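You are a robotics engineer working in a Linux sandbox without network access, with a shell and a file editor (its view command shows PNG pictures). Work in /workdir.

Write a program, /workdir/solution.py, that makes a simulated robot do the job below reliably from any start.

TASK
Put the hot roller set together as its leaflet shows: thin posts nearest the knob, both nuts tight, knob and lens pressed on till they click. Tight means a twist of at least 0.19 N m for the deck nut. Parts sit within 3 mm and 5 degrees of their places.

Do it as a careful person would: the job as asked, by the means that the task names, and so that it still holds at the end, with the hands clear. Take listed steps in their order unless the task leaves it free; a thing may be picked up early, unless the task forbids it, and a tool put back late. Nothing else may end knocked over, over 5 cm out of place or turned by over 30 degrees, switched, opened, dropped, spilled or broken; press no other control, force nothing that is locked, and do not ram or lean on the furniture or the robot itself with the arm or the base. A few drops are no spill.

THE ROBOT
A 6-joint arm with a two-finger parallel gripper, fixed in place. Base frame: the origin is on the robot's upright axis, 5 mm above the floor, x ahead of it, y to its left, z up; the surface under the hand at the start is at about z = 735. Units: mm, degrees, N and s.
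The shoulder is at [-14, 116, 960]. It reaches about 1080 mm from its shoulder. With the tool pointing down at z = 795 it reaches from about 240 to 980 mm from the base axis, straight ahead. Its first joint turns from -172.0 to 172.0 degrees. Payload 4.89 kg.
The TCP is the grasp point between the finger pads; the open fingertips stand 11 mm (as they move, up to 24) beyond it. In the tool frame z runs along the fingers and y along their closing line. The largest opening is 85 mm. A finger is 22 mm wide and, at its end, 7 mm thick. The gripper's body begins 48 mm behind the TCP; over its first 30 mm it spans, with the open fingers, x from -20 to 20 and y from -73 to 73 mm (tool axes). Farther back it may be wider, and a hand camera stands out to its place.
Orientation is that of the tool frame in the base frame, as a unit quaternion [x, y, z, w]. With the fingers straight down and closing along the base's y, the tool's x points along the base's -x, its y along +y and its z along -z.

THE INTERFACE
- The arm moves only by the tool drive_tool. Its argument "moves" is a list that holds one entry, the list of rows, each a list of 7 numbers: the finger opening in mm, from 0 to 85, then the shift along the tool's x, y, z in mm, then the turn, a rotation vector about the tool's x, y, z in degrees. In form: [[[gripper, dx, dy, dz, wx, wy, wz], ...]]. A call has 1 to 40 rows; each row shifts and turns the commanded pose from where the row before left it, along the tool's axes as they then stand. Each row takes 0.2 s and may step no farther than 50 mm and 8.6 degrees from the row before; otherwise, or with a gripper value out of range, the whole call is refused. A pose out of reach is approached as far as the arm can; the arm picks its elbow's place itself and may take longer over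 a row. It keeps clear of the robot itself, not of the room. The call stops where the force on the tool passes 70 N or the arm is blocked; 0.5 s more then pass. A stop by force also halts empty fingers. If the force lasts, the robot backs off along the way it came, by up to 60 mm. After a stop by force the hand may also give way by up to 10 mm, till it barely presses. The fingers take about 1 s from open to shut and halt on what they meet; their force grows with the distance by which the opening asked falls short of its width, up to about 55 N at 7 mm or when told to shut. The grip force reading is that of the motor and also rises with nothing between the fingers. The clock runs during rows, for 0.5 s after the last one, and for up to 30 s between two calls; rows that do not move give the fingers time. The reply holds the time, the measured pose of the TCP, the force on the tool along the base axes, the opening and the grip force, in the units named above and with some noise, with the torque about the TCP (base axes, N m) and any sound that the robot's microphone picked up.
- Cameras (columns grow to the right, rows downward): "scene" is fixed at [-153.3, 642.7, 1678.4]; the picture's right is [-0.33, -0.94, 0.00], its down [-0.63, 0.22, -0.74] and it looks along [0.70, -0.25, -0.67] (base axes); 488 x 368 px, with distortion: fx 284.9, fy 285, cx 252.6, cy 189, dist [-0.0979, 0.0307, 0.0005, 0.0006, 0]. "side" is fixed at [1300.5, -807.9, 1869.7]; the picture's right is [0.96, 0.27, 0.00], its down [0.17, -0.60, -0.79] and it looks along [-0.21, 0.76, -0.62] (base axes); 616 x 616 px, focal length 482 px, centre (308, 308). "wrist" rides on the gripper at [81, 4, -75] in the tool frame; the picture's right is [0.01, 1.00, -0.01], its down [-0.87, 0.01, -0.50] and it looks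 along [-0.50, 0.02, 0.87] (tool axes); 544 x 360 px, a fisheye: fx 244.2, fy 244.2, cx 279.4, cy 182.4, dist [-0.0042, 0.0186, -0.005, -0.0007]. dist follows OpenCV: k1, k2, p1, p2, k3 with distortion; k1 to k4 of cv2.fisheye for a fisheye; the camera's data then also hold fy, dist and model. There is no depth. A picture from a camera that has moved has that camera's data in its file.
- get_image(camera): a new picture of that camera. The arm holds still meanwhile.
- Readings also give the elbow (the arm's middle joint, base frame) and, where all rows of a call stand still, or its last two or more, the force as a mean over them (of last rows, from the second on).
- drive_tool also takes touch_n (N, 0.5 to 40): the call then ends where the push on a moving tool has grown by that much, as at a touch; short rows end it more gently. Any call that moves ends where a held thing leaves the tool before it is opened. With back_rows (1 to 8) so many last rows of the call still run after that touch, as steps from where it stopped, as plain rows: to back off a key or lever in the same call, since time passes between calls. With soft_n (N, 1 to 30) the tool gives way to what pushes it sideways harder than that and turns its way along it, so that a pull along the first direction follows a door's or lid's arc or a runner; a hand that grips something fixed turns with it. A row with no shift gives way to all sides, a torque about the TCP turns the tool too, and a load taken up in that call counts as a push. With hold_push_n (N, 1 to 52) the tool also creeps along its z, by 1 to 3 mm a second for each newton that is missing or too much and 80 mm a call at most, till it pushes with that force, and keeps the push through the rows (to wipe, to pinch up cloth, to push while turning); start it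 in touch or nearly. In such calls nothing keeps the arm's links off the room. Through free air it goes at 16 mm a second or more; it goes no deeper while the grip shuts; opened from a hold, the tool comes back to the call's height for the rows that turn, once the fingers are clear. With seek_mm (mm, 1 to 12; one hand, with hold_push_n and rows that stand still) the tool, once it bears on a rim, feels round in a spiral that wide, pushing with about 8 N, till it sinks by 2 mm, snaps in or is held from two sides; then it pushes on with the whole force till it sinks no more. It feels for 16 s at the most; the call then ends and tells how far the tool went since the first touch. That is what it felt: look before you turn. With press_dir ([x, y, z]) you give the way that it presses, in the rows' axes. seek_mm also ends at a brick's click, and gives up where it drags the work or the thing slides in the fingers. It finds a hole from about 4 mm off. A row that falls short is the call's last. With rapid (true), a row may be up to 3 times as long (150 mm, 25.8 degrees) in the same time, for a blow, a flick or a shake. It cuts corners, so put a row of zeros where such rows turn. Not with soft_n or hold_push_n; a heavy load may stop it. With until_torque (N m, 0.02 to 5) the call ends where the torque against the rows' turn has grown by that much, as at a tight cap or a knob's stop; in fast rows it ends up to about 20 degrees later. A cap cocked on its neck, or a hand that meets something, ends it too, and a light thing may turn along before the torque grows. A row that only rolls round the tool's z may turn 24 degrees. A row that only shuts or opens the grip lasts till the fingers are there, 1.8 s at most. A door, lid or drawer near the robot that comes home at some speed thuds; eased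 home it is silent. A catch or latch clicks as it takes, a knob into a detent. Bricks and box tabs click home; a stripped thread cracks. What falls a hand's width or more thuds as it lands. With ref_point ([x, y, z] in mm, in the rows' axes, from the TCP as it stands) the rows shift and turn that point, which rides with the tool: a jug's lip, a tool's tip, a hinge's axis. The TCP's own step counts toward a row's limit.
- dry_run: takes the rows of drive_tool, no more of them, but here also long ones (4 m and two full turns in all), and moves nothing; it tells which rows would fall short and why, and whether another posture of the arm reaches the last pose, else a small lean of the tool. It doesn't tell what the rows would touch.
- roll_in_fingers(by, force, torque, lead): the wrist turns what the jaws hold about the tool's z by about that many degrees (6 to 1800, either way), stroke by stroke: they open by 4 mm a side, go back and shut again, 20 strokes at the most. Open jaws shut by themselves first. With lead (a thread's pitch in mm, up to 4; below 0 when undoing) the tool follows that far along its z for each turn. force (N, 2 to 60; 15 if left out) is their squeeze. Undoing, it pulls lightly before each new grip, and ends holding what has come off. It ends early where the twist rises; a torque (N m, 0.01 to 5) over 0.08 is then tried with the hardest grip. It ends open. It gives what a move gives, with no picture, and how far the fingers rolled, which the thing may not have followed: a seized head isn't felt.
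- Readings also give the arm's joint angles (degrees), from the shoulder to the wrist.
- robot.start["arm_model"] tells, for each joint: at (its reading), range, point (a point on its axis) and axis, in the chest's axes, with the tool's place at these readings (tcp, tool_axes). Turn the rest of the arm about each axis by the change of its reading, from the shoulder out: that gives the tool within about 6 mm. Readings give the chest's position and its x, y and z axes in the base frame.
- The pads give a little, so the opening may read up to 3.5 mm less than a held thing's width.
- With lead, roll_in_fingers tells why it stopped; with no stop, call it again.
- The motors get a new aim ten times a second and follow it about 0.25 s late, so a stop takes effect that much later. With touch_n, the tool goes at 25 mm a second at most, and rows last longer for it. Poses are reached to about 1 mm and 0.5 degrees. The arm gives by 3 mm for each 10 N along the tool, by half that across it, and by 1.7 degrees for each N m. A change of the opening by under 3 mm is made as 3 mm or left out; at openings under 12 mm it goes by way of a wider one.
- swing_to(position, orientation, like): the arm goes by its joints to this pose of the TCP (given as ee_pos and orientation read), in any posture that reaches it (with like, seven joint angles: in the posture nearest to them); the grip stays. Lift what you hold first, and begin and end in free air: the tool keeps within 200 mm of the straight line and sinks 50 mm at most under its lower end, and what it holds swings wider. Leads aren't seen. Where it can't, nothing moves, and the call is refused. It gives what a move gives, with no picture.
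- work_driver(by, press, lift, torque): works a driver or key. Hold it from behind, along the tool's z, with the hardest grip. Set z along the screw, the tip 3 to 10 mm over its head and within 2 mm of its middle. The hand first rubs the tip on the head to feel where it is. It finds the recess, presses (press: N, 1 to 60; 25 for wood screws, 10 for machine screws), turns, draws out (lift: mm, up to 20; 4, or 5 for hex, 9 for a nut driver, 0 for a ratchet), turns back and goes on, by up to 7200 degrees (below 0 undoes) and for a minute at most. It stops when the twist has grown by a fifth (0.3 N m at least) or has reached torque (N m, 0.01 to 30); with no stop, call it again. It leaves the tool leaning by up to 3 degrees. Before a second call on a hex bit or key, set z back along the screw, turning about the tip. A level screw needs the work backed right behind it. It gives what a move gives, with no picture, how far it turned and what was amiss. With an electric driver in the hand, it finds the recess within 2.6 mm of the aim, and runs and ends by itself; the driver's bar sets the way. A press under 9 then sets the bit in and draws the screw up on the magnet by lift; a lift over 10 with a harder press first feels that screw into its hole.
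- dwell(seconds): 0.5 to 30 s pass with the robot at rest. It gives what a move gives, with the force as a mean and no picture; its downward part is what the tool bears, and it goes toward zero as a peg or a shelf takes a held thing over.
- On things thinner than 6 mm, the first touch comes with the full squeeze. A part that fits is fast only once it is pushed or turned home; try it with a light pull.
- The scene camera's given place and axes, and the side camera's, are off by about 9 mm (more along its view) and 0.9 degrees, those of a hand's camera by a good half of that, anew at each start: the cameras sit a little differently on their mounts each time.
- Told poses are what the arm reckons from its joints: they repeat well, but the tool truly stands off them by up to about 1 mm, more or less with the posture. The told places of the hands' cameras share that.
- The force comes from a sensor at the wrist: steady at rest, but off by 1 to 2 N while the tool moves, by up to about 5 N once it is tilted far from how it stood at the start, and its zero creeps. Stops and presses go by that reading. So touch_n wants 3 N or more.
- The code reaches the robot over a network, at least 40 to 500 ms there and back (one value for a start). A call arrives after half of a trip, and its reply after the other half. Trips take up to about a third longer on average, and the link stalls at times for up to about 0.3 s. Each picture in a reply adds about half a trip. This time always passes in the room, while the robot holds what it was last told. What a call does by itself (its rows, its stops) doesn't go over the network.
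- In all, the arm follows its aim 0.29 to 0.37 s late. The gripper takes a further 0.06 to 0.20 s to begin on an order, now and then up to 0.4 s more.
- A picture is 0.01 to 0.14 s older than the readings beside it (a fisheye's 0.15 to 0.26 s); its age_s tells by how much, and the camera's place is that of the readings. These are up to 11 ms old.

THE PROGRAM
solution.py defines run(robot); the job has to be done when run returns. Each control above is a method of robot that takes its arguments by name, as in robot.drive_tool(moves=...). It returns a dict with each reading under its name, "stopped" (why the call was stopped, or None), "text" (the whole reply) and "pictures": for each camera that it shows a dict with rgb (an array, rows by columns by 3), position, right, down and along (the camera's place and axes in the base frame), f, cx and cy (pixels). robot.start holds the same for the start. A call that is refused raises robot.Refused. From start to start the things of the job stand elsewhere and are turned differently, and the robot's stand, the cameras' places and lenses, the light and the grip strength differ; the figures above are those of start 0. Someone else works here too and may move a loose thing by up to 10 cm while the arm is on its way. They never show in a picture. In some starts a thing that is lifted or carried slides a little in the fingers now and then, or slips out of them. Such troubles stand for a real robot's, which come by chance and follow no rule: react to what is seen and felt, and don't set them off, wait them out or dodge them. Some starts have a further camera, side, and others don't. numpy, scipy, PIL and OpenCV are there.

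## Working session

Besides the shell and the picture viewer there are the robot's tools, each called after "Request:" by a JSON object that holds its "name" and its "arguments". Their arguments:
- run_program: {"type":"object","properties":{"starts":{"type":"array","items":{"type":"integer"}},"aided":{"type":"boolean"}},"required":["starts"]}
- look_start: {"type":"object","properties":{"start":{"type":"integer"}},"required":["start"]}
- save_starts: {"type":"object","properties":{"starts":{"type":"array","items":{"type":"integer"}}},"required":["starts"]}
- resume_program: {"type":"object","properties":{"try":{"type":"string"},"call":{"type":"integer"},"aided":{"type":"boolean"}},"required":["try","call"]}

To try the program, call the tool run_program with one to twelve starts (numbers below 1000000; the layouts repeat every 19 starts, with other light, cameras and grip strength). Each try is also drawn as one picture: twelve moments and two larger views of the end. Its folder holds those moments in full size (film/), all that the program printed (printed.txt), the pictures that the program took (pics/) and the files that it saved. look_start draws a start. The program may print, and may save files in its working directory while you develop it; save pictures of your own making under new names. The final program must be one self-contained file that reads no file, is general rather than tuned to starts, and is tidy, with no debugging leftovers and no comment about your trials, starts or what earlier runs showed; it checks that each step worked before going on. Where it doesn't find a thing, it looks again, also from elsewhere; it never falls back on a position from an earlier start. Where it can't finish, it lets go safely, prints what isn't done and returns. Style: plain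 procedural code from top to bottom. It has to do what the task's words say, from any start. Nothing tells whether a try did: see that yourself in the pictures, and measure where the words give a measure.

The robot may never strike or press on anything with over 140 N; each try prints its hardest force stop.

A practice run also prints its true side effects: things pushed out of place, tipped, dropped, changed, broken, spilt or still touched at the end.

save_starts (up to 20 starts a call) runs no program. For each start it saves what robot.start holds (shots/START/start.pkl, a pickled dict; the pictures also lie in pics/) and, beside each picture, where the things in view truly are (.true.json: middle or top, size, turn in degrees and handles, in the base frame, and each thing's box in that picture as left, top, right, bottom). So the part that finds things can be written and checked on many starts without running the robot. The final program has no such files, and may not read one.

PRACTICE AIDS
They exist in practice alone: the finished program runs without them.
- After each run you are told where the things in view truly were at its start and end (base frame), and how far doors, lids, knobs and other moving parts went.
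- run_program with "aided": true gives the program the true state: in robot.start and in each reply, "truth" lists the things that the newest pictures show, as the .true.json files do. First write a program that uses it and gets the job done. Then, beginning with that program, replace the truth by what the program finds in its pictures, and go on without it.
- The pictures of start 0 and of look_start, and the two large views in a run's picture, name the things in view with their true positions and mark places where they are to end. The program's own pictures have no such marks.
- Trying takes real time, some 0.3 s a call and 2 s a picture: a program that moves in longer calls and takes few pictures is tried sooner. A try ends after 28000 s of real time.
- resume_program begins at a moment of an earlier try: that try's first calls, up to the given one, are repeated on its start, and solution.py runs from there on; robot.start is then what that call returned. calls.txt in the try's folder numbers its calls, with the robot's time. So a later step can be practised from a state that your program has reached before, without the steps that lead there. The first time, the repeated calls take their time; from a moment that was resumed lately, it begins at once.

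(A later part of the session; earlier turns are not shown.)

```bash
cd /workdir && cat src/30_arm.py src/35_motion.py src/40_survey.py
```

```text
# ------------------------------------------------------------ arm and hand

def read_arm_model(model):
    """Link lengths and joint limits from the robot's own description."""
    point, axis = np.array(model["point"]), np.array(model["axis"])
    across = axis[1]
    level = lambda v: np.linalg.norm(v - (v @ across) * across)
    wrist = point[6] + ((point[5] - point[6]) @ axis[6]) * axis[6]
    S["links"] = (level(point[3] - point[1]), level(point[4] - point[3]), (wrist - point[0]) @ across,
                  level(wrist - point[4]), np.linalg.norm(model["tcp"] - wrist))
    S["shoulder"] = point[0] + S["robot"].start["chest position"]
    S["limits"] = np.delete(np.array(model["range"]), 2, 0) + [3, -3]
    S["limits"][2, 0] = 12
    S["limits"][4] = 25, 155


def solve_arm(T):
    """Joint angles for tool poses, and the places of the elbow and the wrist's joints."""
    upper, fore, side, link, reach = S["links"]
    x, z = T[..., :3, 0], T[..., :3, 2]
    wrist = T[..., :3, 3] - reach * z - S["shoulder"]
    radius = np.maximum(np.hypot(wrist[..., 0], wrist[..., 1]), side + 1)
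    swing = np.arctan2(wrist[..., 1], wrist[..., 0]) - np.arcsin(side / radius)
    out = np.stack([np.cos(swing), np.sin(swing), 0 * swing], -1)
    left = np.cross(UP, out)
    ahead = unit(np.cross(z, left))
    dot = lambda a, b: (a * b).sum(-1)
    far, high = dot(wrist - link * ahead, out), (wrist - link * ahead)[..., 2]
    elbow = np.arccos(np.clip((far ** 2 + high ** 2 - upper ** 2 - fore ** 2) / (2 * upper * fore), -1, 1))
    lift = np.arctan2(far, high) - np.arctan2(fore * np.sin(elbow), upper + fore * np.cos(elbow))
    pitch = lift + elbow + np.arctan2(ahead[..., 2], dot(ahead, out))
    roll = np.arctan2(dot(x, np.cross(ahead, z)), -dot(x, ahead))
    angles = np.degrees(np.stack([swing, lift, elbow, pitch, np.arccos(dot(z, left)), roll], -1))
    knee = upper * (np.sin(lift)[..., None] * out + np.cos(lift)[..., None] * UP)
    places = np.stack([knee, wrist - link * ahead - side * left, wrist - link * ahead, wrist], -2)
    return angles, places + S["shoulder"]


def reachable(T):
    angles, places = solve_arm(T)
    inside = ((angles >= S["limits"][:, 0]) & (angles <= S["limits"][:, 1])).all(-1)
    return inside & (np.linalg.norm((places[..., 1, :] - S["shoulder"])[..., :2], axis=-1) > 150)


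def tip_depth(opening):
    """How far the fingertips stand beyond the TCP; they swing forward as they shut."""
    return np.sqrt(57.5 ** 2 - (opening / 2 - 5.7) ** 2) - 33.0


def hand_balls(opening):
    """Balls (x, y, z, radius) in the tool frame that fill the gripper and its camera."""
    half, tip = opening / 2, tip_depth(opening)
    finger = [(x, half + 3.7, tip - h, 3.9) for x in (-7.3, 0, 7.3) for h in (3.9, 9, 15, 22, 29, 35)]
    finger += [(x, half + y, tip - h, 5.0) for x in (-3, 3)
               for y, h in ((8.5, 13), (10, 19), (13, 25), (17, 31), (21, 37))]
    finger += [(x, half + 8, tip - 45, 7.5) for x in (-12, 0, 12)]
    for t in np.linspace(0, 1, 4):
        finger += [(x, (half + 24) * (1 - t) + 59 * t, (tip - 50) * (1 - t) - 75 * t, 9.0) for x in (-6, 6)]
    finger += [(x, 0.5 * half + 14, -56, 10.0) for x in (-10, 10)] + [(0, 38, -85, 18.0)]
    body = [(0, 0, z, 43.0) for z in (-108, -135, -160, -185, -210)]
    body += [(-47, y, z, 19.0) for y in (-20, 0, 20) for z in (-92, -108)]
    eye = S["mount"][:3, 3]
    body += [(eye[0] + 7, eye[1] + y, eye[2] - 14, 20.0) for y in (-12, 12)] + [(55, 0, -108, 14.0)]
    finger = np.array(finger)
    return np.vstack([finger, finger * [1, -1, 1, 1], body])


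def finger_blocks(opening):
    """Corners of blocks in the tool frame that hide the view of the hand camera."""
    half, tip = opening / 2, tip_depth(opening)
    spans = ((11.5, -0.3, 7.5, 0.5, 38), (8.5, 0, 14.5, 8, 45), (20.5, 0, 15, 37, 70), (15, 0, 34, 42, 70),
             (15, 20, 62 - half / 2, 55, 85))
    return [np.array([(x, side * (half + y), tip - h) for x in (-wide, wide) for y in (y0, y1) for h in (h0, h1)])
            for wide, y0, y1, h0, h1 in spans for side in (-1, 1)]


# ------------------------------------------------------------------ moving

def note(reply):
    """Keeps the readings of a reply."""
    S["tool"] = pose(reply["ee_pos"], Rotation.from_quat(reply["orientation"]).as_matrix())
    S["opening"] = reply["opening"]
    S["force"] = np.array(reply.get("mean force", reply["contact_force"]))
    S["clicked"] |= any(sound in str(reply.get("heard")) for sound in ("snap", "click"))
    return reply


def drive(path, **options):
    """Drives the tool through poses, one row each, and gives the last reply."""
    rows = [[round(float(v), 4) for v in (S["grip"], *untwist(inv(A) @ B))] for A, B in zip([S["tool"], *path], path)]
    for first in range(0, len(rows), 40):
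        reply = note(S["robot"].drive_tool(moves=[rows[first:first + 40]], **options))
        if reply["stopped"]:
            break
    part = S["held"]
    if part is not None and ("left the tool" in str(reply["stopped"]) or S["opening"] < 0.8):
        note(S["robot"].drive_tool(moves=[[[0.0] * 7] * 5]))
        if S["opening"] < 0.8:
            S["held"] = None
            forget(part)
        raise RuntimeError(f"the {part['kind']} slipped")
    return reply


def set_grip(opening):
    S["grip"] = float(np.clip(opening, 0, 85))
    return drive([S["tool"]] * 3)


def look():
    """A picture from the hand camera."""
    return picture(S["robot"].get_image(camera="wrist")["pictures"]["wrist"], True)


def line(A, B, pace=1.0):
    """Rows from A to B that begin and end gently; the hand turns the way round that the wrist allows."""
    change = B[:3, :3] @ A[:3, :3].T
    short = np.degrees(np.arctan2(change[1, 0] - change[0, 1], change[0, 0] + change[1, 1]))
    paths = []
    for spin in (short, short - np.copysign(360, short)):
        rest = Rotation.from_matrix(A[:3, :3].T @ turn(UP, -spin) @ B[:3, :3]).as_rotvec()
        length = max(np.linalg.norm(B[:3, 3] - A[:3, 3]) / 48, (abs(spin) + np.degrees(np.linalg.norm(rest))) / 8.4)
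        steps = np.array([0.25])
        while steps.sum() * pace < length:
            count = np.arange(len(steps) + 1)
            steps = np.minimum(0.25 + 0.4 * np.minimum(count, count[::-1]), 1)
        paths.append([pose(A[:3, 3] + t * (B[:3, 3] - A[:3, 3]),
                           turn(UP, t * spin) @ A[:3, :3] @ Rotation.from_rotvec(t * rest).as_matrix())
                      for t in np.cumsum(steps) / steps.sum()])
        roll = solve_arm(np.array([A] + paths[-1]))[0][:, 5]
        if np.abs(np.diff(roll)).max() < 180:
            return paths[-1]
    return paths[0]


def part_balls(kind, in_hand):
    """Small balls in the tool frame along the edges of a held part."""
    points = apply(sized(in_hand), hull(kind))
    return np.c_[points, np.ones(len(points))]


def room_at(points, skip=(), clutter=True):
    """How far points are from the things on the table; exact up to about 90 mm."""
    room = leaflet_distance(points) - 6
    for part in [dict(kind="case", pose=S["case"])] + S["parts"]:
        if not any(part is other for other in skip):
            size = np.hypot(*SOLIDS[part["kind"]][0][3:5]) + 130
            near = np.linalg.norm(points - middle(part["kind"], part["pose"]), axis=-1) < size
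            room[near] = np.minimum(room[near], solid_distance(part["kind"], part["pose"], points[near]))
    low = (points[..., 2] < S["table"] + 340) & clutter
    room[low] = np.minimum(room[low], S["clutter"].query(points[low], distance_upper_bound=130)[0] - 6)
    return room


def clearance(tools, balls, skip=()):
    """For each tool pose, how far balls in the tool frame and the wrist stay from all things."""
    points = np.einsum("kij,nj->kni", tools[:, :3, :3], balls[:, :3]) + tools[:, None, :3, 3]
    room = np.minimum(room_at(points, skip), points[..., 2] - S["table"] + np.where(balls[:, 3] < 6, 4, -4))
    joints = solve_arm(tools)[1][:, 1:]
    wrist = np.minimum(leaflet_distance(joints), joints[..., 2] - S["table"] - 55).min(1) - 75
    return np.minimum((room - balls[:, 3]).min(1), wrist)


def moving_balls():
    """The hand with what it holds, and the parts to leave out of a clearance."""
    balls = hand_balls(S["opening"])
    if S["held"] is None:
        return balls, ()
    return np.vstack([balls, part_balls(S["held"]["kind"], S["in_hand"])]), (S["held"],)


def aloft(T, balls):
    """A tool pose raised until the balls pass over everything but the leaflet."""
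    lowest = (apply(T, balls[:, :3])[:, 2] - balls[:, 3]).min()
    return shifted(T, UP * max(0.0, S["table"] + TRAVEL_HEIGHT * S["scale"] - lowest))


def route(goal):
    """A clear path to a pose: straight if that will do, else higher up or nearer to the robot."""
    start = S["tool"]
    if "clutter" not in S:
        return line(start, goal)
    balls, skip = moving_balls()
    wanted = min(20.0, clearance(np.array([start, goal]), balls, skip).min() - 2)

    def drawn_in(T, distance, rise):
        out = (T[:3, 3] - S["shoulder"]) * (1, 1, 0)
        return shifted(aloft(T, balls), UP * rise - unit(out) * min(distance, np.linalg.norm(out) - 430))

    best = (-np.inf, None)
    detours = [(0, 0), (80, 0), (60, 80), (160, 0), (160, 100), (280, 40), (120, 220), (400, 150)]
    for stops in [[]] + [[drawn_in(T, *detour) for T in (start, goal)] for detour in detours]:
        stops = [start] + ([aloft(start, balls), *stops, aloft(goal, balls)] if stops else []) + [goal]
        path = [T for A, B in zip(stops, stops[1:]) if not np.allclose(A, B) for T in line(A, B)] or [goal]
        fine = np.array([T for A, B in zip([start] + path, path) for T in ((2 * A + B) / 3, (A + 2 * B) / 3, B)])
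        room = clearance(fine, balls, skip).min()
        if reachable(np.array(path[1:] + [goal])).all() and room > best[0]:
            best = (room, path)
            if room >= wanted:
                break
    if best[0] < min(wanted, 2.0):
        raise RuntimeError("no clear way for the arm")
    return best[1]


def go(goal):
    """Moves through free air to a pose."""
    if drive(route(goal) + [goal])["stopped"]:
        raise RuntimeError("the arm was stopped on its way")


def move(goal, pace=1.0, **options):
    """Moves straight to a nearby pose."""
    return drive(line(S["tool"], goal, pace) + [goal], **options)


def hover(tool):
    """A tool pose drawn back along the fingers, far enough to look at what was between them."""
    return tool @ pose((0, 0, -max(aloft(tool, hand_balls(30))[2, 3] - tool[2, 3], 60)))


# --------------------------------------------------------------- surveying

def sweep(ahead, stations):
    """Pictures from high above the table, from (radius, angle) stations round the robot's axis."""
    side = 1 if wrap(bearing(S["tool"][:3, 3] - S["shoulder"]) - ahead) > 0 else -1
    height = S["table"] + 335
    if "clutter" not in S:
        go(shifted(S["tool"], UP * max(0.0, height - S["tool"][2, 3])))
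    pics = []
    for radius, angle in stations:
        spot = S["shoulder"] + radius * heading(ahead + side * angle)
        go(pose((*spot[:2], height), hand_axes(ahead + side * angle)))
        pics.append(look())
    return pics


def view_pose(point, yaw, lean, distance):
    """The tool pose from which the hand camera sees a point at that distance, clear of the fingers."""
    axes = hand_axes(yaw, lean)
    return pose(point - axes @ (S["mount"][:3, 3] + distance * unit((-0.3, 0, 0.95))), axes)


def case_bearing(start):
    """In which direction the fixed cameras see the purple case."""
    pics = [picture(data, False) for name, data in start["pictures"].items() if name != "wrist"]
    grid = floor_grid(S["shoulder"], 950, 8) + 25 * UP
    total = 0.0
    for pic in pics:
        r, g, b = np.moveaxis(cv2.GaussianBlur(pic["rgb"].astype(np.float32), (0, 0), 0.8), -1, 0)
        total = total + sample(ramp((np.minimum(r, b) - g) / (r + g + b + 30), 0.04, 0.08), project(pic, grid))
    score = cv2.blur(total, (27, 27)) * (grid[..., 0] > 0)
    spot = grid.reshape(-1, 3)[score.argmax()] if score.max() > 0.15 else S["tool"][:3, 3]
    return bearing(spot - S["shoulder"])


def survey():
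    """Finds the case, the leaflet, the table and the loose parts, and calibrates the hand camera."""
    ahead = case_bearing(S["robot"].start)
    pics = []
    for offset in (0, 50, -50):
        pics += sweep(np.clip(ahead + offset, -100, 100), FIRST_STATIONS)
        learn_colours(pics)
        rough = rough_case(pics)
        if rough is not None:
            break
    else:
        raise RuntimeError("the case was not found")
    calibrate(rough, best_views(pics, rough, 4))
    ahead, close = bearing(rough[:3, 3] - S["shoulder"]), []
    centre = apply(sized(S["case"]), (0, -22, 25)) - 20 * heading(ahead)
    S["leaflet"], S["clutter"] = find_leaflet(pics), cKDTree([(0, 0, 0)])
    for yaw, lean in ((0, 28), (70, -15), (140, 10), (-20, -22), (-95, 15)):
        views = np.array([view_pose(centre, ahead + yaw, lean * share, 215) for share in (1, 0.6, 0.2)])
        views = views[reachable(views) & (clearance(views, hand_balls(85)) > 25)]
        if len(views):
            go(aloft(views[0], hand_balls(85)))
            close.append(look())
    agreement = calibrate(rough, close + best_views(pics, rough, 3))
    log("calibrated", len(close), agreement, S["scale"], S["table"], untwist(S["mount_error"]), off("case", S["case"]))  #D
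    if agreement < 0.45:
        raise RuntimeError("the case could not be measured")
    S["calibrated"] = True
    S["parts"] = []
    map_room(pics + close)


def map_room(pics):
    """Finds the leaflet, the table and the parts; whatever else stands on the table is clutter."""
    S["leaflet"] = find_leaflet(pics)
    if S["leaflet"] is None:
        raise RuntimeError("the leaflet was not found")
    tops = map_table(pics)
    take_stock(COUNTS, pics, S["case"][:3, 3], 680)
    feet = tops * (1, 1, 0) + UP * (S["table"] + 5)
    other = (leaflet_distance(feet) > 25) & (table_margin(feet) > 25) & (tops[:, 2] > S["table"] + 10)
    for part in [dict(kind="case", pose=S["case"])] + S["parts"]:
        other &= solid_distance(part["kind"], part["pose"], feet) > 25
    columns = [(x, y, z) for x, y, top in tops[other] for z in np.arange(top, S["table"], -12)]
    S["clutter"] = cKDTree(np.array(columns + [(0, 0, 0)]))
```

```bash
cd /workdir && cat src/45_search.py src/50_handle.py
```

```text
# ------------------------------------------- finding what has moved or fallen

def screens_for(part, place):
    """The things near a place that may hide a part there."""
    others = [(other["kind"], other["pose"]) for other in S["parts"]
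              if other is not part and gap(other["pose"], place) < 250]
    return others if part == "case" else others + [("case", S["case"])]


def in_sight(kind, T, pics, screens):
    """Whether the pictures show enough of a place to tell if the part is there."""
    near = [pic for pic in pics if np.linalg.norm(camera_pose(pic)[:3, 3] - T[:3, 3]) < 520]
    seen, whole = (sum(len(outline(kind, T, pic, hiding)[0]) for pic in near) for hiding in (screens, ()))
    return seen > max(0.4 * whole, 60 if kind == "case" else 15)


def relocate(part, pics):
    """Measures a loose part anew; tells whether it is still about where it was."""
    kind, T = part["kind"], part["pose"]
    screens = screens_for(part, T)
    if not in_sight(kind, T, pics, screens):
        return True
    freedom = on_table(kind) if tilt_of(T) < 30 else (3, 3, 0, 0, 0, 4)
    T, sure = assess(kind, snap(kind, T, pics, 4, 1, screens=screens), pics, freedom, screens,
                     about=pose(middle(kind, T)))
    log("relocate", kind, round(sure, 2), untwist(inv(part["pose"]) @ T), off(kind, T)) if len(pics) == 1 or sure < 0.5 else None  #D
    if sure < (0.3 if kind == "lid" else 0.42):
        return False
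    part["pose"] = T
    return True


def place_case(T):
    """Takes a new pose for the case and moves the parts that are in it along."""
    for part in S["parts"]:
        if part["seat"] is not None:
            part["pose"] = T @ inv(S["case"]) @ part["pose"]
    S["case"] = T


def measure_case(pics):
    """Measures the case anew; tells whether it is still about where it was."""
    screens = screens_for("case", S["case"])
    if sum(len(outline("case", S["case"], pic, screens)[0]) for pic in pics) < 60:
        return True
    T, agreement = fit("case", S["case"], pics, on_table("case"), screens=screens, spans=(4, 3, 2, 1.5, 1))
    log("case", round(agreement, 2), untwist(inv(S["case"]) @ T), off("case", T)) if agreement < 0.7 or gap(T, S["case"]) > 0.8 else None  #D
    if agreement > 0.5:
        place_case(T)
    return agreement > 0.5


def find_case():
    """Looks for the case round its former place."""
    pics = look_round(S["case"][:3, 3], 340)
    screens = [(S["held"]["kind"], S["held"]["pose"])] if S["held"] else []
    best = (0.4, None)
    for rough, _ in propose("case outline", pics, S["case"][:3, 3], 330, 2):
        rough = flat_pose(*rough[:3, 3], yaw_of(S["case"]) + wrap(yaw_of(rough) - yaw_of(S["case"]), 90))
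        rough = rough @ flat_pose(0, 22 * S["scale"], 0)
        inside = [(part["kind"], rough @ inv(S["case"]) @ part["pose"]) for part in S["parts"] if part["seat"]]
        rough = snap("case", rough, pics, 16, 2, np.arange(-6, 6.1, 1), inside + screens)
        T, agreement = fit("case", rough, pics, on_table("case"), screens=inside + screens)
        log("find_case", agreement, off("case", T))  #D
        best = max(best, (agreement, T), key=lambda result: result[0])
    if best[1] is None:
        raise RuntimeError("the case was not found again")
    place_case(best[1])


def best_view(point, eye):
    """The handiest tool pose that puts the hand camera at a place and shows it a point, or None."""
    balls, skip = moving_balls()
    views = []
    for yaw in range(0, 360, 15):
        for lean in (-15, 0, 12, 25, 38, 50):
            axes = hand_axes(yaw, lean)
            x, y, z = (point - eye) @ axes
            down, aside = np.degrees(np.arctan2([-x, abs(y)], z))
            if -1 < down < 33 and aside < 35:
                view = pose(eye - axes @ S["mount"][:3, 3], axes)
                effort = np.linalg.norm(solve_arm(view)[0][3:] - solve_arm(S["tool"])[0][3:])
                views.append((abs(down - 17) + aside / 2 + effort / 3, view))
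    views = np.array([view for _, view in sorted(views, key=lambda entry: entry[0])]).reshape(-1, 4, 4)
    views = views[reachable(views) & (clearance(views, np.vstack([balls, hand_balls(85)]), skip) > 25)]
    return next((view for view in views if reachable(aloft(view, balls))), None)


def look_round(point, distance):
    """Up to four pictures of a place from different sides."""
    if S["held"] is None:
        S["grip"] = 85.0
    back, pics = bearing(S["shoulder"] - point), []
    for side, slant in ((90, 33), (0, 30), (-90, 33), (180, 30), (50, 48), (-50, 48), (0, 5), (25, 60), (-25, 60)):
        ray = turn(UP, back + side) @ turn((0, 1, 0), slant) @ UP
        for farther in (0, 45, 110):
            view = best_view(point, point + ray * (distance + farther)) if len(pics) < 4 else None
            if view is not None:
                go(view)
                pics.append(look())
                break
    return pics or [look()]


def unexplained(kind, pic):
    """The part of a picture that shows the table, less the known things that look like this kind."""
    centre, size, yaw = S["outline"]
    foot, stretch = S["leaflet"]
    run, rise, _ = 294 * stretch * heading(LEAFLET_SLOPE)
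    shapes = [apply(flat_pose(*centre, S["table"], yaw), corners(box(0, 0, size[0] / 2, size[1] / 2, 0, 0))),
              apply(foot, [(x * stretch, y, z) for x in np.linspace(-212, 212, 9)
                           for y, z in ((-4, 0), (run, rise), (2 * run, 0))])]
    for part in S["parts"]:
        pale = COLOURS[kind] in ("plain", "light", "grey") and (kind, part["kind"]) != ("nut", "deck")
        if pale or part["kind"] == kind:
            shapes += [apply(sized(part["pose"]), corners(solid)) for solid in SOLIDS[part["kind"]]]
    mask = np.zeros(pic["free"].shape, np.uint8)
    for points in shapes:
        cv2.fillConvexPoly(mask, cv2.convexHull(np.round(project(pic, points)).astype(np.int32)), int(points is shapes[0]))
    return cv2.erode(mask, np.ones((5, 5), np.uint8)) * pic["free"]


def likeness(kind, pics, centre, reach, step):
    """A grid in space, and how much its points have this kind's colour where nothing known stands."""
    grid = floor_grid(centre, reach, step)[:, :, None] + UP * np.arange(0, 190 if kind == "lid" else 130, step)[:, None]
    sums = 0.0
    for pic in pics:
        mask = unexplained(kind, pic)
        sums = sums + sample(np.dstack([mask * colour_map(pic, COLOURS[kind]), mask]), project(pic, grid))
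    fill = (sums[..., 0] / (sums[..., 1] + 0.6)) ** 2
    likely = grid[fill > 0.1]
    fill[fill > 0.1] *= (room_at(likely, clutter=False) > 0) & (table_margin(likely) > -15)
    return grid, fill


def core(kind):
    """Points just inside a part, where it shows its own colour."""
    solids = SOLIDS[kind][:1] if kind in ROLLERS else SOLIDS[kind][1:] if kind == "lid" else SOLIDS[kind]
    shells = [corners(solid) for solid in solids if solid[0] != "hole"]
    return np.vstack([shell + share * (shell.mean(0) - shell) for shell in shells for share in (0.1, 0.4)])


def clues(kind, pics, centre, reach):
    """Places where a missing part may lie, the likeliest first."""
    grid, fill = likeness(kind, pics, centre, reach, 5)
    size = np.ptp(core(kind), axis=0).max()
    soft = gaussian_filter(fill, np.array([1, 1, 0]) * np.sqrt(size) / 5 + (0, 0, 0.7), mode="constant")
    places = peaks(soft.max(2), max(size, 50) / 5, 0.12, 3)
    log("clues", kind, [(grid[at][soft[at].argmax()].round(), round(float(soft[at].max()), 2)) for at in places])  #D
    return [grid[at][soft[at].argmax()] for at in places]


def guesses(kind, pics, spot):
    """Poses of any attitude near a place that fill the part with its colour, as (pose, fill), best first."""
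    points = core(kind) * S["scale"]
    points = points[::len(points) // 150 * 2 + 1]
    centre, size = points.mean(0), np.ptp(points, axis=0).max()
    step = np.clip(size / 30, 1.5, 4)
    grid, fill = likeness(kind, pics, spot, size + 30, step)
    fill = 0.7 * fill + 0.3 * gaussian_filter(fill, 3, mode="constant")

    def score(places, turns):
        cells = (np.einsum("kij,nj->kni", turns.as_matrix(), points - centre) + places[:, None] - grid[0, 0, 0]) / step
        return map_coordinates(fill, [cells[..., 1], cells[..., 0], cells[..., 2]], order=1).mean(1)

    random, count = np.random.default_rng(0), 300
    chance = fill.ravel().astype(float) ** 4 + 1e-12
    places = grid.reshape(-1, 3)[random.choice(fill.size, count, p=chance / chance.sum())]
    turns = Rotation.from_quat(random.normal(size=(count, 4)))
    best = score(places, turns)
    for spread in np.geomspace(1, 0.04, 250):
        new_places = places + random.normal(size=(count, 3)) * spread * size / 6
        new_turns = Rotation.from_rotvec(random.normal(size=(count, 3)) * spread / 2) * turns
        new = score(new_places, new_turns)
        better = (new > best)[:, None]
        places, best = np.where(better, new_places, places), np.maximum(new, best)
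        turns = Rotation.from_quat(np.where(better, new_turns.as_quat(), turns.as_quat()))
    return [(pose(places[i], turns[i].as_matrix()) @ pose(-centre), best[i]) for i in np.argsort(-best)]


def identify(kind, pics, spot):
    """The pose, in any attitude, of a part near a place, and how sure that is."""
    found = guesses(kind, pics, spot)
    starts = []
    for T, _ in found:
        if len(starts) < 6 and all(np.abs(untwist(inv(T) @ other)[:5]).max() > 8 for other in starts):
            starts.append(T)
    centre, own = middle(kind, starts[0]), middle(kind, np.eye(4))
    if kind in SMALL:
        attitudes = [(0, 0), (0, 180)] + [(yaw, tilt) for tilt in (40, 90, 140) for yaw in range(0, 360, 30 if tilt == 90 else 60)]
        starts += [pose(centre, turn(UP, yaw) @ turn((0, 1, 0), tilt)) @ pose(-own) for yaw, tilt in attitudes]
    elif kind == "deck":
        level = [T if tilt_of(T) < 90 else T @ pose((0, 0, 8), turn((1, 0, 0), 180)) for T in starts[:3]]
        starts = [T @ flat_pose(0, 0, 0, yaw) for T in level for yaw in (0, 180)]
    screens = screens_for(None, starts[0])
    freedom = (5, 5, 5, 15, 15, 0 if is_round(kind) else 15)
    spans = (4, 3, 3, 2, 1.5, 1) if kind in SMALL else (9, 7, 5, 4, 3, 2, 1.5, 1)
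    results = [assess(kind, T, pics, freedom, screens, about=T @ pose(own), spans=spans) for T in starts]
    T, sure = max(results, key=lambda result: result[1])
    log("identify", kind, "fill", found[0][1], "sure", sure, "tilt", tilt_of(T), "low", apply(sized(T), hull(kind))[:, 2].min() - S["table"], middle(kind, T), off(kind, T), sorted({(round(r[1], 2), int(tilt_of(r[0]) / 10 + 0.5) * 10) for r in results})[::-1][:5])  #D
    if is_round(kind):
        T = pose(T[:3, 3], turn(UP, bearing(T[:3, 2])) @ turn((0, 1, 0), tilt_of(T)))
    return T, sure * min(1.0, 3 * found[0][1])


def track_down(kind, pics, centre, reach):
    """Looks closely at the places where a missing part may lie, till it is found."""
    for spot in clues(kind, pics, centre, reach):
        if missing(kind) and room_at(spot[None], clutter=False)[0] > 0:
            close = look_round(spot, 175 if is_round(kind) else 260)
            kinds = [other for other in HEATERS if missing(other)] if kind in HEATERS else [kind]
            which, T, sure = max(((other, *identify(other, close, spot)) for other in kinds), key=lambda f: f[2])
            if sure > 0.4 and not any(part["kind"] == which and overlap(which, T, part) for part in S["parts"]):
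                remember(which, T)


def review(pics, centre, reach):
    """Brings the case and the list of parts up to date with new pictures."""
    if not measure_case(best_views(pics, S["case"], 3)):
        find_case()
    covered = any(part["kind"] == "deck" and part["seat"] for part in S["parts"]) or missing("deck")
    for part in S["parts"]:
        if part["seat"] is None or part["kind"] in HEATERS and not covered:
            if not relocate(part, best_views(pics, part["pose"], 3)):
                forget(part)
    take_stock([kind for kind in COUNTS if kind not in SMALL], pics, centre, reach)
    for kind in ("deck", "lid", *HEATERS, *ROLLERS, *SMALL):
        if missing(kind):
            track_down(kind, pics, centre, reach)


def search_near(point):
    spot = np.r_[point[:2], S["table"]]
    review(look_round(spot, 340), spot, 350)


def search_table():
    S["grip"] = 85.0
    centre = np.r_[S["outline"][0], S["table"]]
    review(sweep(bearing(centre - S["shoulder"]), MORE_STATIONS), centre, np.hypot(*S["outline"][1]) / 2)


# ------------------------------------------------------- picking and placing

def holds(kind):
    """Where a part may be held: (x, y, height of the fingertips, least height, width, cost)."""
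    if kind == "deck":
        return ([(x, 0, 7, 5.5, 56, 0) for x in (-27, 27)]
                + [(x, y, 7, 5.5, 56 if y == 0 else 4, 6 + abs(x) / 10 + abs(y) / 10)
                   for x in (-64, -27, 27, 64) for y in (-26, 0, 26) if (abs(x), y) != (27, 0)])
    if kind in HEATERS:
        return [(x, 0, 32, 15, 2 * HEATERS[kind], abs(x) / 3) for x in ROW]
    if kind in ROLLERS:
        return [(0, 0, 32, 0, 2 * ROLLERS[kind][0], 0)]
    return [{"nut": (0, 0, 4, 1.5, 27, 0), "lens": (0, 0, 3, 1.5, 15.6, 0), "knob": (0, 0, 3, 1.5, 25.6, 0),
             "lid": (0, 0, 72, 68, 28.4, 0)}[kind]]


def grips(kind, tilted):
    """Ways to hold a part, as (tool pose in the part's frame, width, cost)."""
    scale, top, found = S["scale"], 2 * middle(kind, np.eye(4))[2], []
    leans = (0, 8, 16, 24, 35, 45) + (55, 70, 90, 110, 125, 135, 145, 180) * tilted
    for x, y, height, least, width, cost in holds(kind):
        width *= scale
        for lean in {side * lean for lean in leans for side in (-1, 1)}:
            along, across, _ = np.abs(heading(lean))
            reach = np.sign(lean) * min(8 * across, (10 if kind in HEATERS else width / 2) - 1.5 - 11 * along)
            level = max(height * scale + 12 * across * (height == 32), least * scale + 11 * across)
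            if kind in SMALL and tilted:
                level = top / 2 if abs(lean) == 90 else level if abs(lean) < 90 else top - 1.5 - 11 * across
                level += 3 * np.sign(abs(lean) - 90) * (kind == "lens" and across > 0.5)
            for yaw in range(0, 360, 180 if kind == "deck" else 15):
                axes = hand_axes(yaw, lean)
                tip = np.array([x * scale, y * scale, level]) + heading(yaw) * reach * (tilted and across > 0.5)
                askew = 4 * abs(heading(yaw)[0]) if kind in HEATERS else 0.0
                found.append((pose(tip - axes[:, 2] * tip_depth(width), axes), width, cost + askew))
        if is_round(kind) and tilted:
            for yaw in (90, -90):
                axes = turn((0, 1, 0), -90) @ hand_axes(yaw)
                found.append((pose((5 - tip_depth(top), 0, top / 2), axes), top, 15))
    return [(tool, width, cost) for tool, width, cost in found for balls in [hand_balls(width + 6)]
            if (solid_distance(kind, np.eye(4), apply(tool, balls[:, :3])) > balls[:, 3]).all()]


def seat_pose(seat):
    """A place in the case, given as (x, y, z) at nominal size and perhaps a yaw, in the base frame."""
    return S["case"] @ flat_pose(*np.array(seat[:3]) * S["scale"], *seat[3:])


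def approach_cost(part, tools, places, opening):
    """How awkward it is to come to these tool poses and leave them; infinite where it can't be done."""
    balls, edge = hand_balls(opening), hull(part["kind"])
    leans = np.degrees(np.arccos(np.clip(-tools[:, 2, 2], -1, 1)))
    roll = np.abs(solve_arm(tools)[0][:, 5])
    cost = np.full(len(tools), np.inf)
    for i in np.flatnonzero(reachable(tools) & (leans < 58) & (roll < 166)):
        carried = np.c_[apply(sized(inv(tools[i]) @ places[i]), edge), np.ones(len(edge))]
        ends = np.array([aloft(tools[i], carried), hover(tools[i])])
        if reachable(ends).all():
            way = [tools[i]] + [tools[i] + t * (end - tools[i]) for end in ends for t in (0.08, 0.2, 0.4, 0.7, 1)]
            room = clearance(np.array(way), balls, [part]).min()
            if room > 0.5:
                cost[i] = 40 / (min(room, 14) + 1) + roll[i] / 90 + leans[i] / 6 + 1.5 * (leans[i] > 4)
    return cost


def ways_to_pick(part):
    """The grips that the arm can reach, best first, as (cost, tool pose in the part's frame, width, opening)."""
    kind, T = part["kind"], part["pose"]
    found = grips(kind, bool(tilt_of(T) > 30))
    if kind in ROLLERS:
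        end_for_end = pose(2 * middle(kind, np.eye(4)), turn((1, 0, 0), 180))
        found += [(end_for_end @ tool, width, cost) for tool, width, cost in found]
    level = min(abs((T @ tool)[2, 1]) for tool, _, _ in found) + 0.15
    ways = []
    for tool, width, cost in found:
        if abs((T @ tool)[2, 1]) < level and (T @ tool)[2, 2] < -0.5:
            for spare in (13, 6):
                total = cost + 13 - spare + approach_cost(part, (T @ tool)[None], [T], width + spare)[0]
                if total < np.inf:
                    ways.append((total, tool, width, width + spare))
                    break
    return sorted(ways, key=lambda way: way[0])


def right_way_up(kind, in_hand):
    """A roller's ends are alike: the one nearer to the hand counts as its top."""
    if kind in ROLLERS and in_hand[2, 2] > 0.1:
        return in_hand @ pose(2 * middle(kind, np.eye(4)), turn((1, 0, 0), 180))
    return in_hand


def best_turn(part, in_hand, width, seat):
    """The seat with the yaw that suits a grip best, and its cost."""
    kind = part["kind"]
    yaws = np.arange(0, 360, 15 if is_round(kind) else {"deck": 360, "lid": 90}.get(kind, 180))
    places = np.array([seat_pose((*seat[:3], yaw)) for yaw in yaws])
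    costs = approach_cost(part, places @ inv(in_hand), places, width + RELEASE)
    return (*seat[:3], yaws[costs.argmin()]), costs.min()


def direct_way(part, ways, seat):
    """The best grip that takes a part straight to its seat, or None."""
    kind, best = part["kind"], (np.inf, None)
    for way in ways:
        cost, tool, width, _ = way
        in_hand = right_way_up(kind, inv(tool))
        off_middle = np.linalg.norm(apply(tool, (0, 0, tip_depth(width)))[:2])
        if cost + 2.6 < best[0] and 180 - tilt_of(in_hand) < (17 if kind == "deck" else 25) and off_middle < 33:
            best = min(best, (cost + best_turn(part, in_hand, width, seat)[1], way), key=lambda entry: entry[0])
    log("plan", kind, len(ways), best[0], best[1] and (180 - tilt_of(best[1][1]), best[1][3] - best[1][2]))  #D
    return best[1]


def free_spots(part):
    """Roomy places on the table near a part, within easy reach."""
    grid = floor_grid(S["shoulder"], 860, 20)
    radius = np.linalg.norm((grid - S["shoulder"])[..., :2], axis=-1)
    room = np.minimum(room_at(grid + 3 * UP, [part]), table_margin(grid))
    score = (200 + np.minimum(room, 110 if is_round(part["kind"]) else 150) - np.maximum(abs(radius - 600) - 150, 0) / 2
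             - np.linalg.norm((grid - part["pose"][:3, 3])[..., :2], axis=-1) / 12)
    return [grid[at] for at in peaks(score * (room > 35) * (radius > 330) * (radius < 860), 3, 0, 6)]


def rest_leans(kind, in_hand):
    """Leans of the hand at which the held part could rest on the table, with its tilt then."""
    found = []
    for quarter in (0, 90, 180, 270):
        lean = wrap(np.degrees(np.arctan2(in_hand[0, 2], in_hand[2, 2])) + quarter) if abs(in_hand[1, 2]) < 0.7 else 0
        tilt = round(tilt_of(pose(axes=hand_axes(0, lean)) @ in_hand) / 90) * 90
        for short in (0, 7) if abs(lean) > 30 else (0,):
            if abs(lean) - short < 58 and (tilt == 0 or kind not in ("deck", "lid")):
                found.append((tilt + short, lean - np.copysign(short, lean)))
    return sorted(set(found))


def best_rest(part, in_hand, width, lean, spots):
    """The best tool pose that sets the held part on the table with the hand at this lean, or None."""
    kind = part["kind"]
    edge = part_balls(kind, in_hand)[:, :3]
    tips = [(x, 0, tip_depth(width)) for x in (-11, 11)]
    best = (np.inf, None)
    for rank, spot in enumerate(spots):
        for yaw in range(0, 360, 20):
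            tool = pose(axes=hand_axes(yaw, lean))
            centre = middle(kind, tool @ in_hand)
            tool = shifted(tool, spot - (*centre[:2], apply(tool, np.vstack([edge, tips]))[:, 2].min()))
            feet = apply(tool, edge) * (1, 1, 0) + UP * (S["table"] + 3)
            room = np.minimum(room_at(feet, [part]), table_margin(feet) + 15).min()
            if room > 18 and rank < best[0]:
                facing = (tool @ in_hand)[:3, 2] @ unit((spot - S["shoulder"]) * (1, 1, 0))
                cost = approach_cost(part, tool[None], [tool @ in_hand], width + RELEASE)[0]
                best = min(best, (cost + rank + 200 / room + 3 * facing, tool), key=lambda entry: entry[0])
    return best[1]


def way_round(part, ways):
    """The grip that sets a part down nearest to upright on a free spot, or None."""
    spots, tried = free_spots(part), set()
    options = [(way[0] + tilt / 2, lean, in_hand, way) for way in ways
               for in_hand in [right_way_up(part["kind"], inv(way[1]))] for tilt, lean in rest_leans(part["kind"], in_hand)]
    for cost, lean, in_hand, way in sorted(options, key=lambda option: option[0]):
        if round(lean) not in tried and best_rest(part, in_hand, way[2], lean, spots) is not None:
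            log("way round", part["kind"], cost, "pick lean", 180 - tilt_of(part["pose"] @ way[1]), "put lean", lean, way[2:])  #D
            return way
        tried.add(round(lean))
    return None


def measure_held(pic):
    """Measures how the part sits in the fingers, where it may have slid or swung; tells how sure that is."""
    part, tool = S["held"], pic["tool"]
    kind, before = part["kind"], pic["tool"] @ S["in_hand"]
    pads = tool @ pose((0, 0, tip_depth(S["width"]) - 8))
    starts = []
    for swing in np.arange(-20, 21, 4 if is_round(kind) else 2):
        slid = [pads @ pose((x, 0, z), turn((0, 1, 0), swing)) @ inv(pads) @ before
                for z in range(-6, 15) for x in range(-8, 9)]
        score = edge_match(kind, slid, [pic])
        starts.append((score.max(), slid[score.argmax()]))
    starts = [before] + [T for _, T in sorted(starts, key=lambda start: -start[0])[:3]]
    results = [assess(kind, T, [pic], (2, 0.7, 2, 0.3, 3, 2), about=pads, spans=(4, 3, 2, 1.5, 1)) for T in starts]
    change = lambda T: np.abs(untwist(inv(pads) @ T @ inv(before) @ pads)[:5]).sum()
    T, sure = max(results, key=lambda result: result[1] - min(change(result[0]) / 100, 0.1))
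    log("held", kind, round(sure, 2), untwist(inv(pads) @ T @ inv(before) @ pads), "tilt", round(tilt_of(T), 2), off(kind, T), round(results[0][1], 2))  #D
    if sure > 0.25:
        S["in_hand"] = inv(tool) @ T
    part["pose"] = tool @ S["in_hand"]
    return sure


def pick(part, way):
    """Looks whether the part is still there, grips it and lifts it."""
    kind, (_, tool, width, opening) = part["kind"], way
    S["grip"] = 85.0
    go(hover(part["pose"] @ tool))
    if not relocate(part, [look()]):
        forget(part)
        raise RuntimeError(f"the {kind} is not where it was")
    S["grip"], goal = opening, part["pose"] @ tool
    move(goal @ pose((0, 0, -45)))
    move(goal, touch_n=6)
    if np.linalg.norm(S["tool"][:3, 3] - goal[:3, 3]) > 4:
        raise RuntimeError(f"the fingers met something at the {kind}")
    set_grip(0)
    log("gripped", S["opening"], width, untwist(inv(goal) @ S["tool"]))  #D
    if not max(width - 3.7, 0.8) < S["opening"] < width + 2.5:
        forget(part)
        raise RuntimeError(f"the fingers missed the {kind}")
    S.update(held=part, width=width, in_hand=right_way_up(kind, inv(S["tool"]) @ part["pose"]), taken_at=S["tool"])
    move(aloft(shifted(S["tool"], 10 * UP), moving_balls()[0]), 0.6)
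    if measure_held(look()) < 0.25:
        raise RuntimeError(f"the {kind} sits badly in the fingers")


def let_go():
    """Opens the fingers a little and draws the hand back."""
    S["held"] = None
    set_grip(S["opening"] + RELEASE)
    move(hover(S["tool"]), 0.6)


def lower(goal):
    """Lowers the held part onto the table by touch and lets go of it."""
    part = S["held"]
    go(aloft(goal, moving_balls()[0]))
    move(shifted(goal, 25 * UP), 0.6)
    move(shifted(goal, 4 * UP), touch_n=4)
    if S["tool"][2, 3] < goal[2, 3] + 5:
        move(shifted(goal, -3 * UP), 0.04, touch_n=3)
    part["pose"] = S["tool"] @ S["in_hand"]
    log("lowered", part["kind"], S["tool"][2, 3] - goal[2, 3], "low", apply(sized(part["pose"]), hull(part["kind"]))[:, 2].min() - S["table"], "tilt", tilt_of(part["pose"]))  #D
    part["pose"][2, 3] -= apply(sized(part["pose"]), hull(part["kind"]))[:, 2].min() - S["table"]
    let_go()


def put_down():
    """Sets the held part on a free spot, as near to upright as the grip allows; else where it was taken."""
    part = S["held"]
    spots = free_spots(part)
    rests = (best_rest(part, S["in_hand"], S["width"], lean, spots) for _, lean in rest_leans(part["kind"], S["in_hand"]))
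    lower(next((tool for tool in rests if tool is not None), S["taken_at"]))
```

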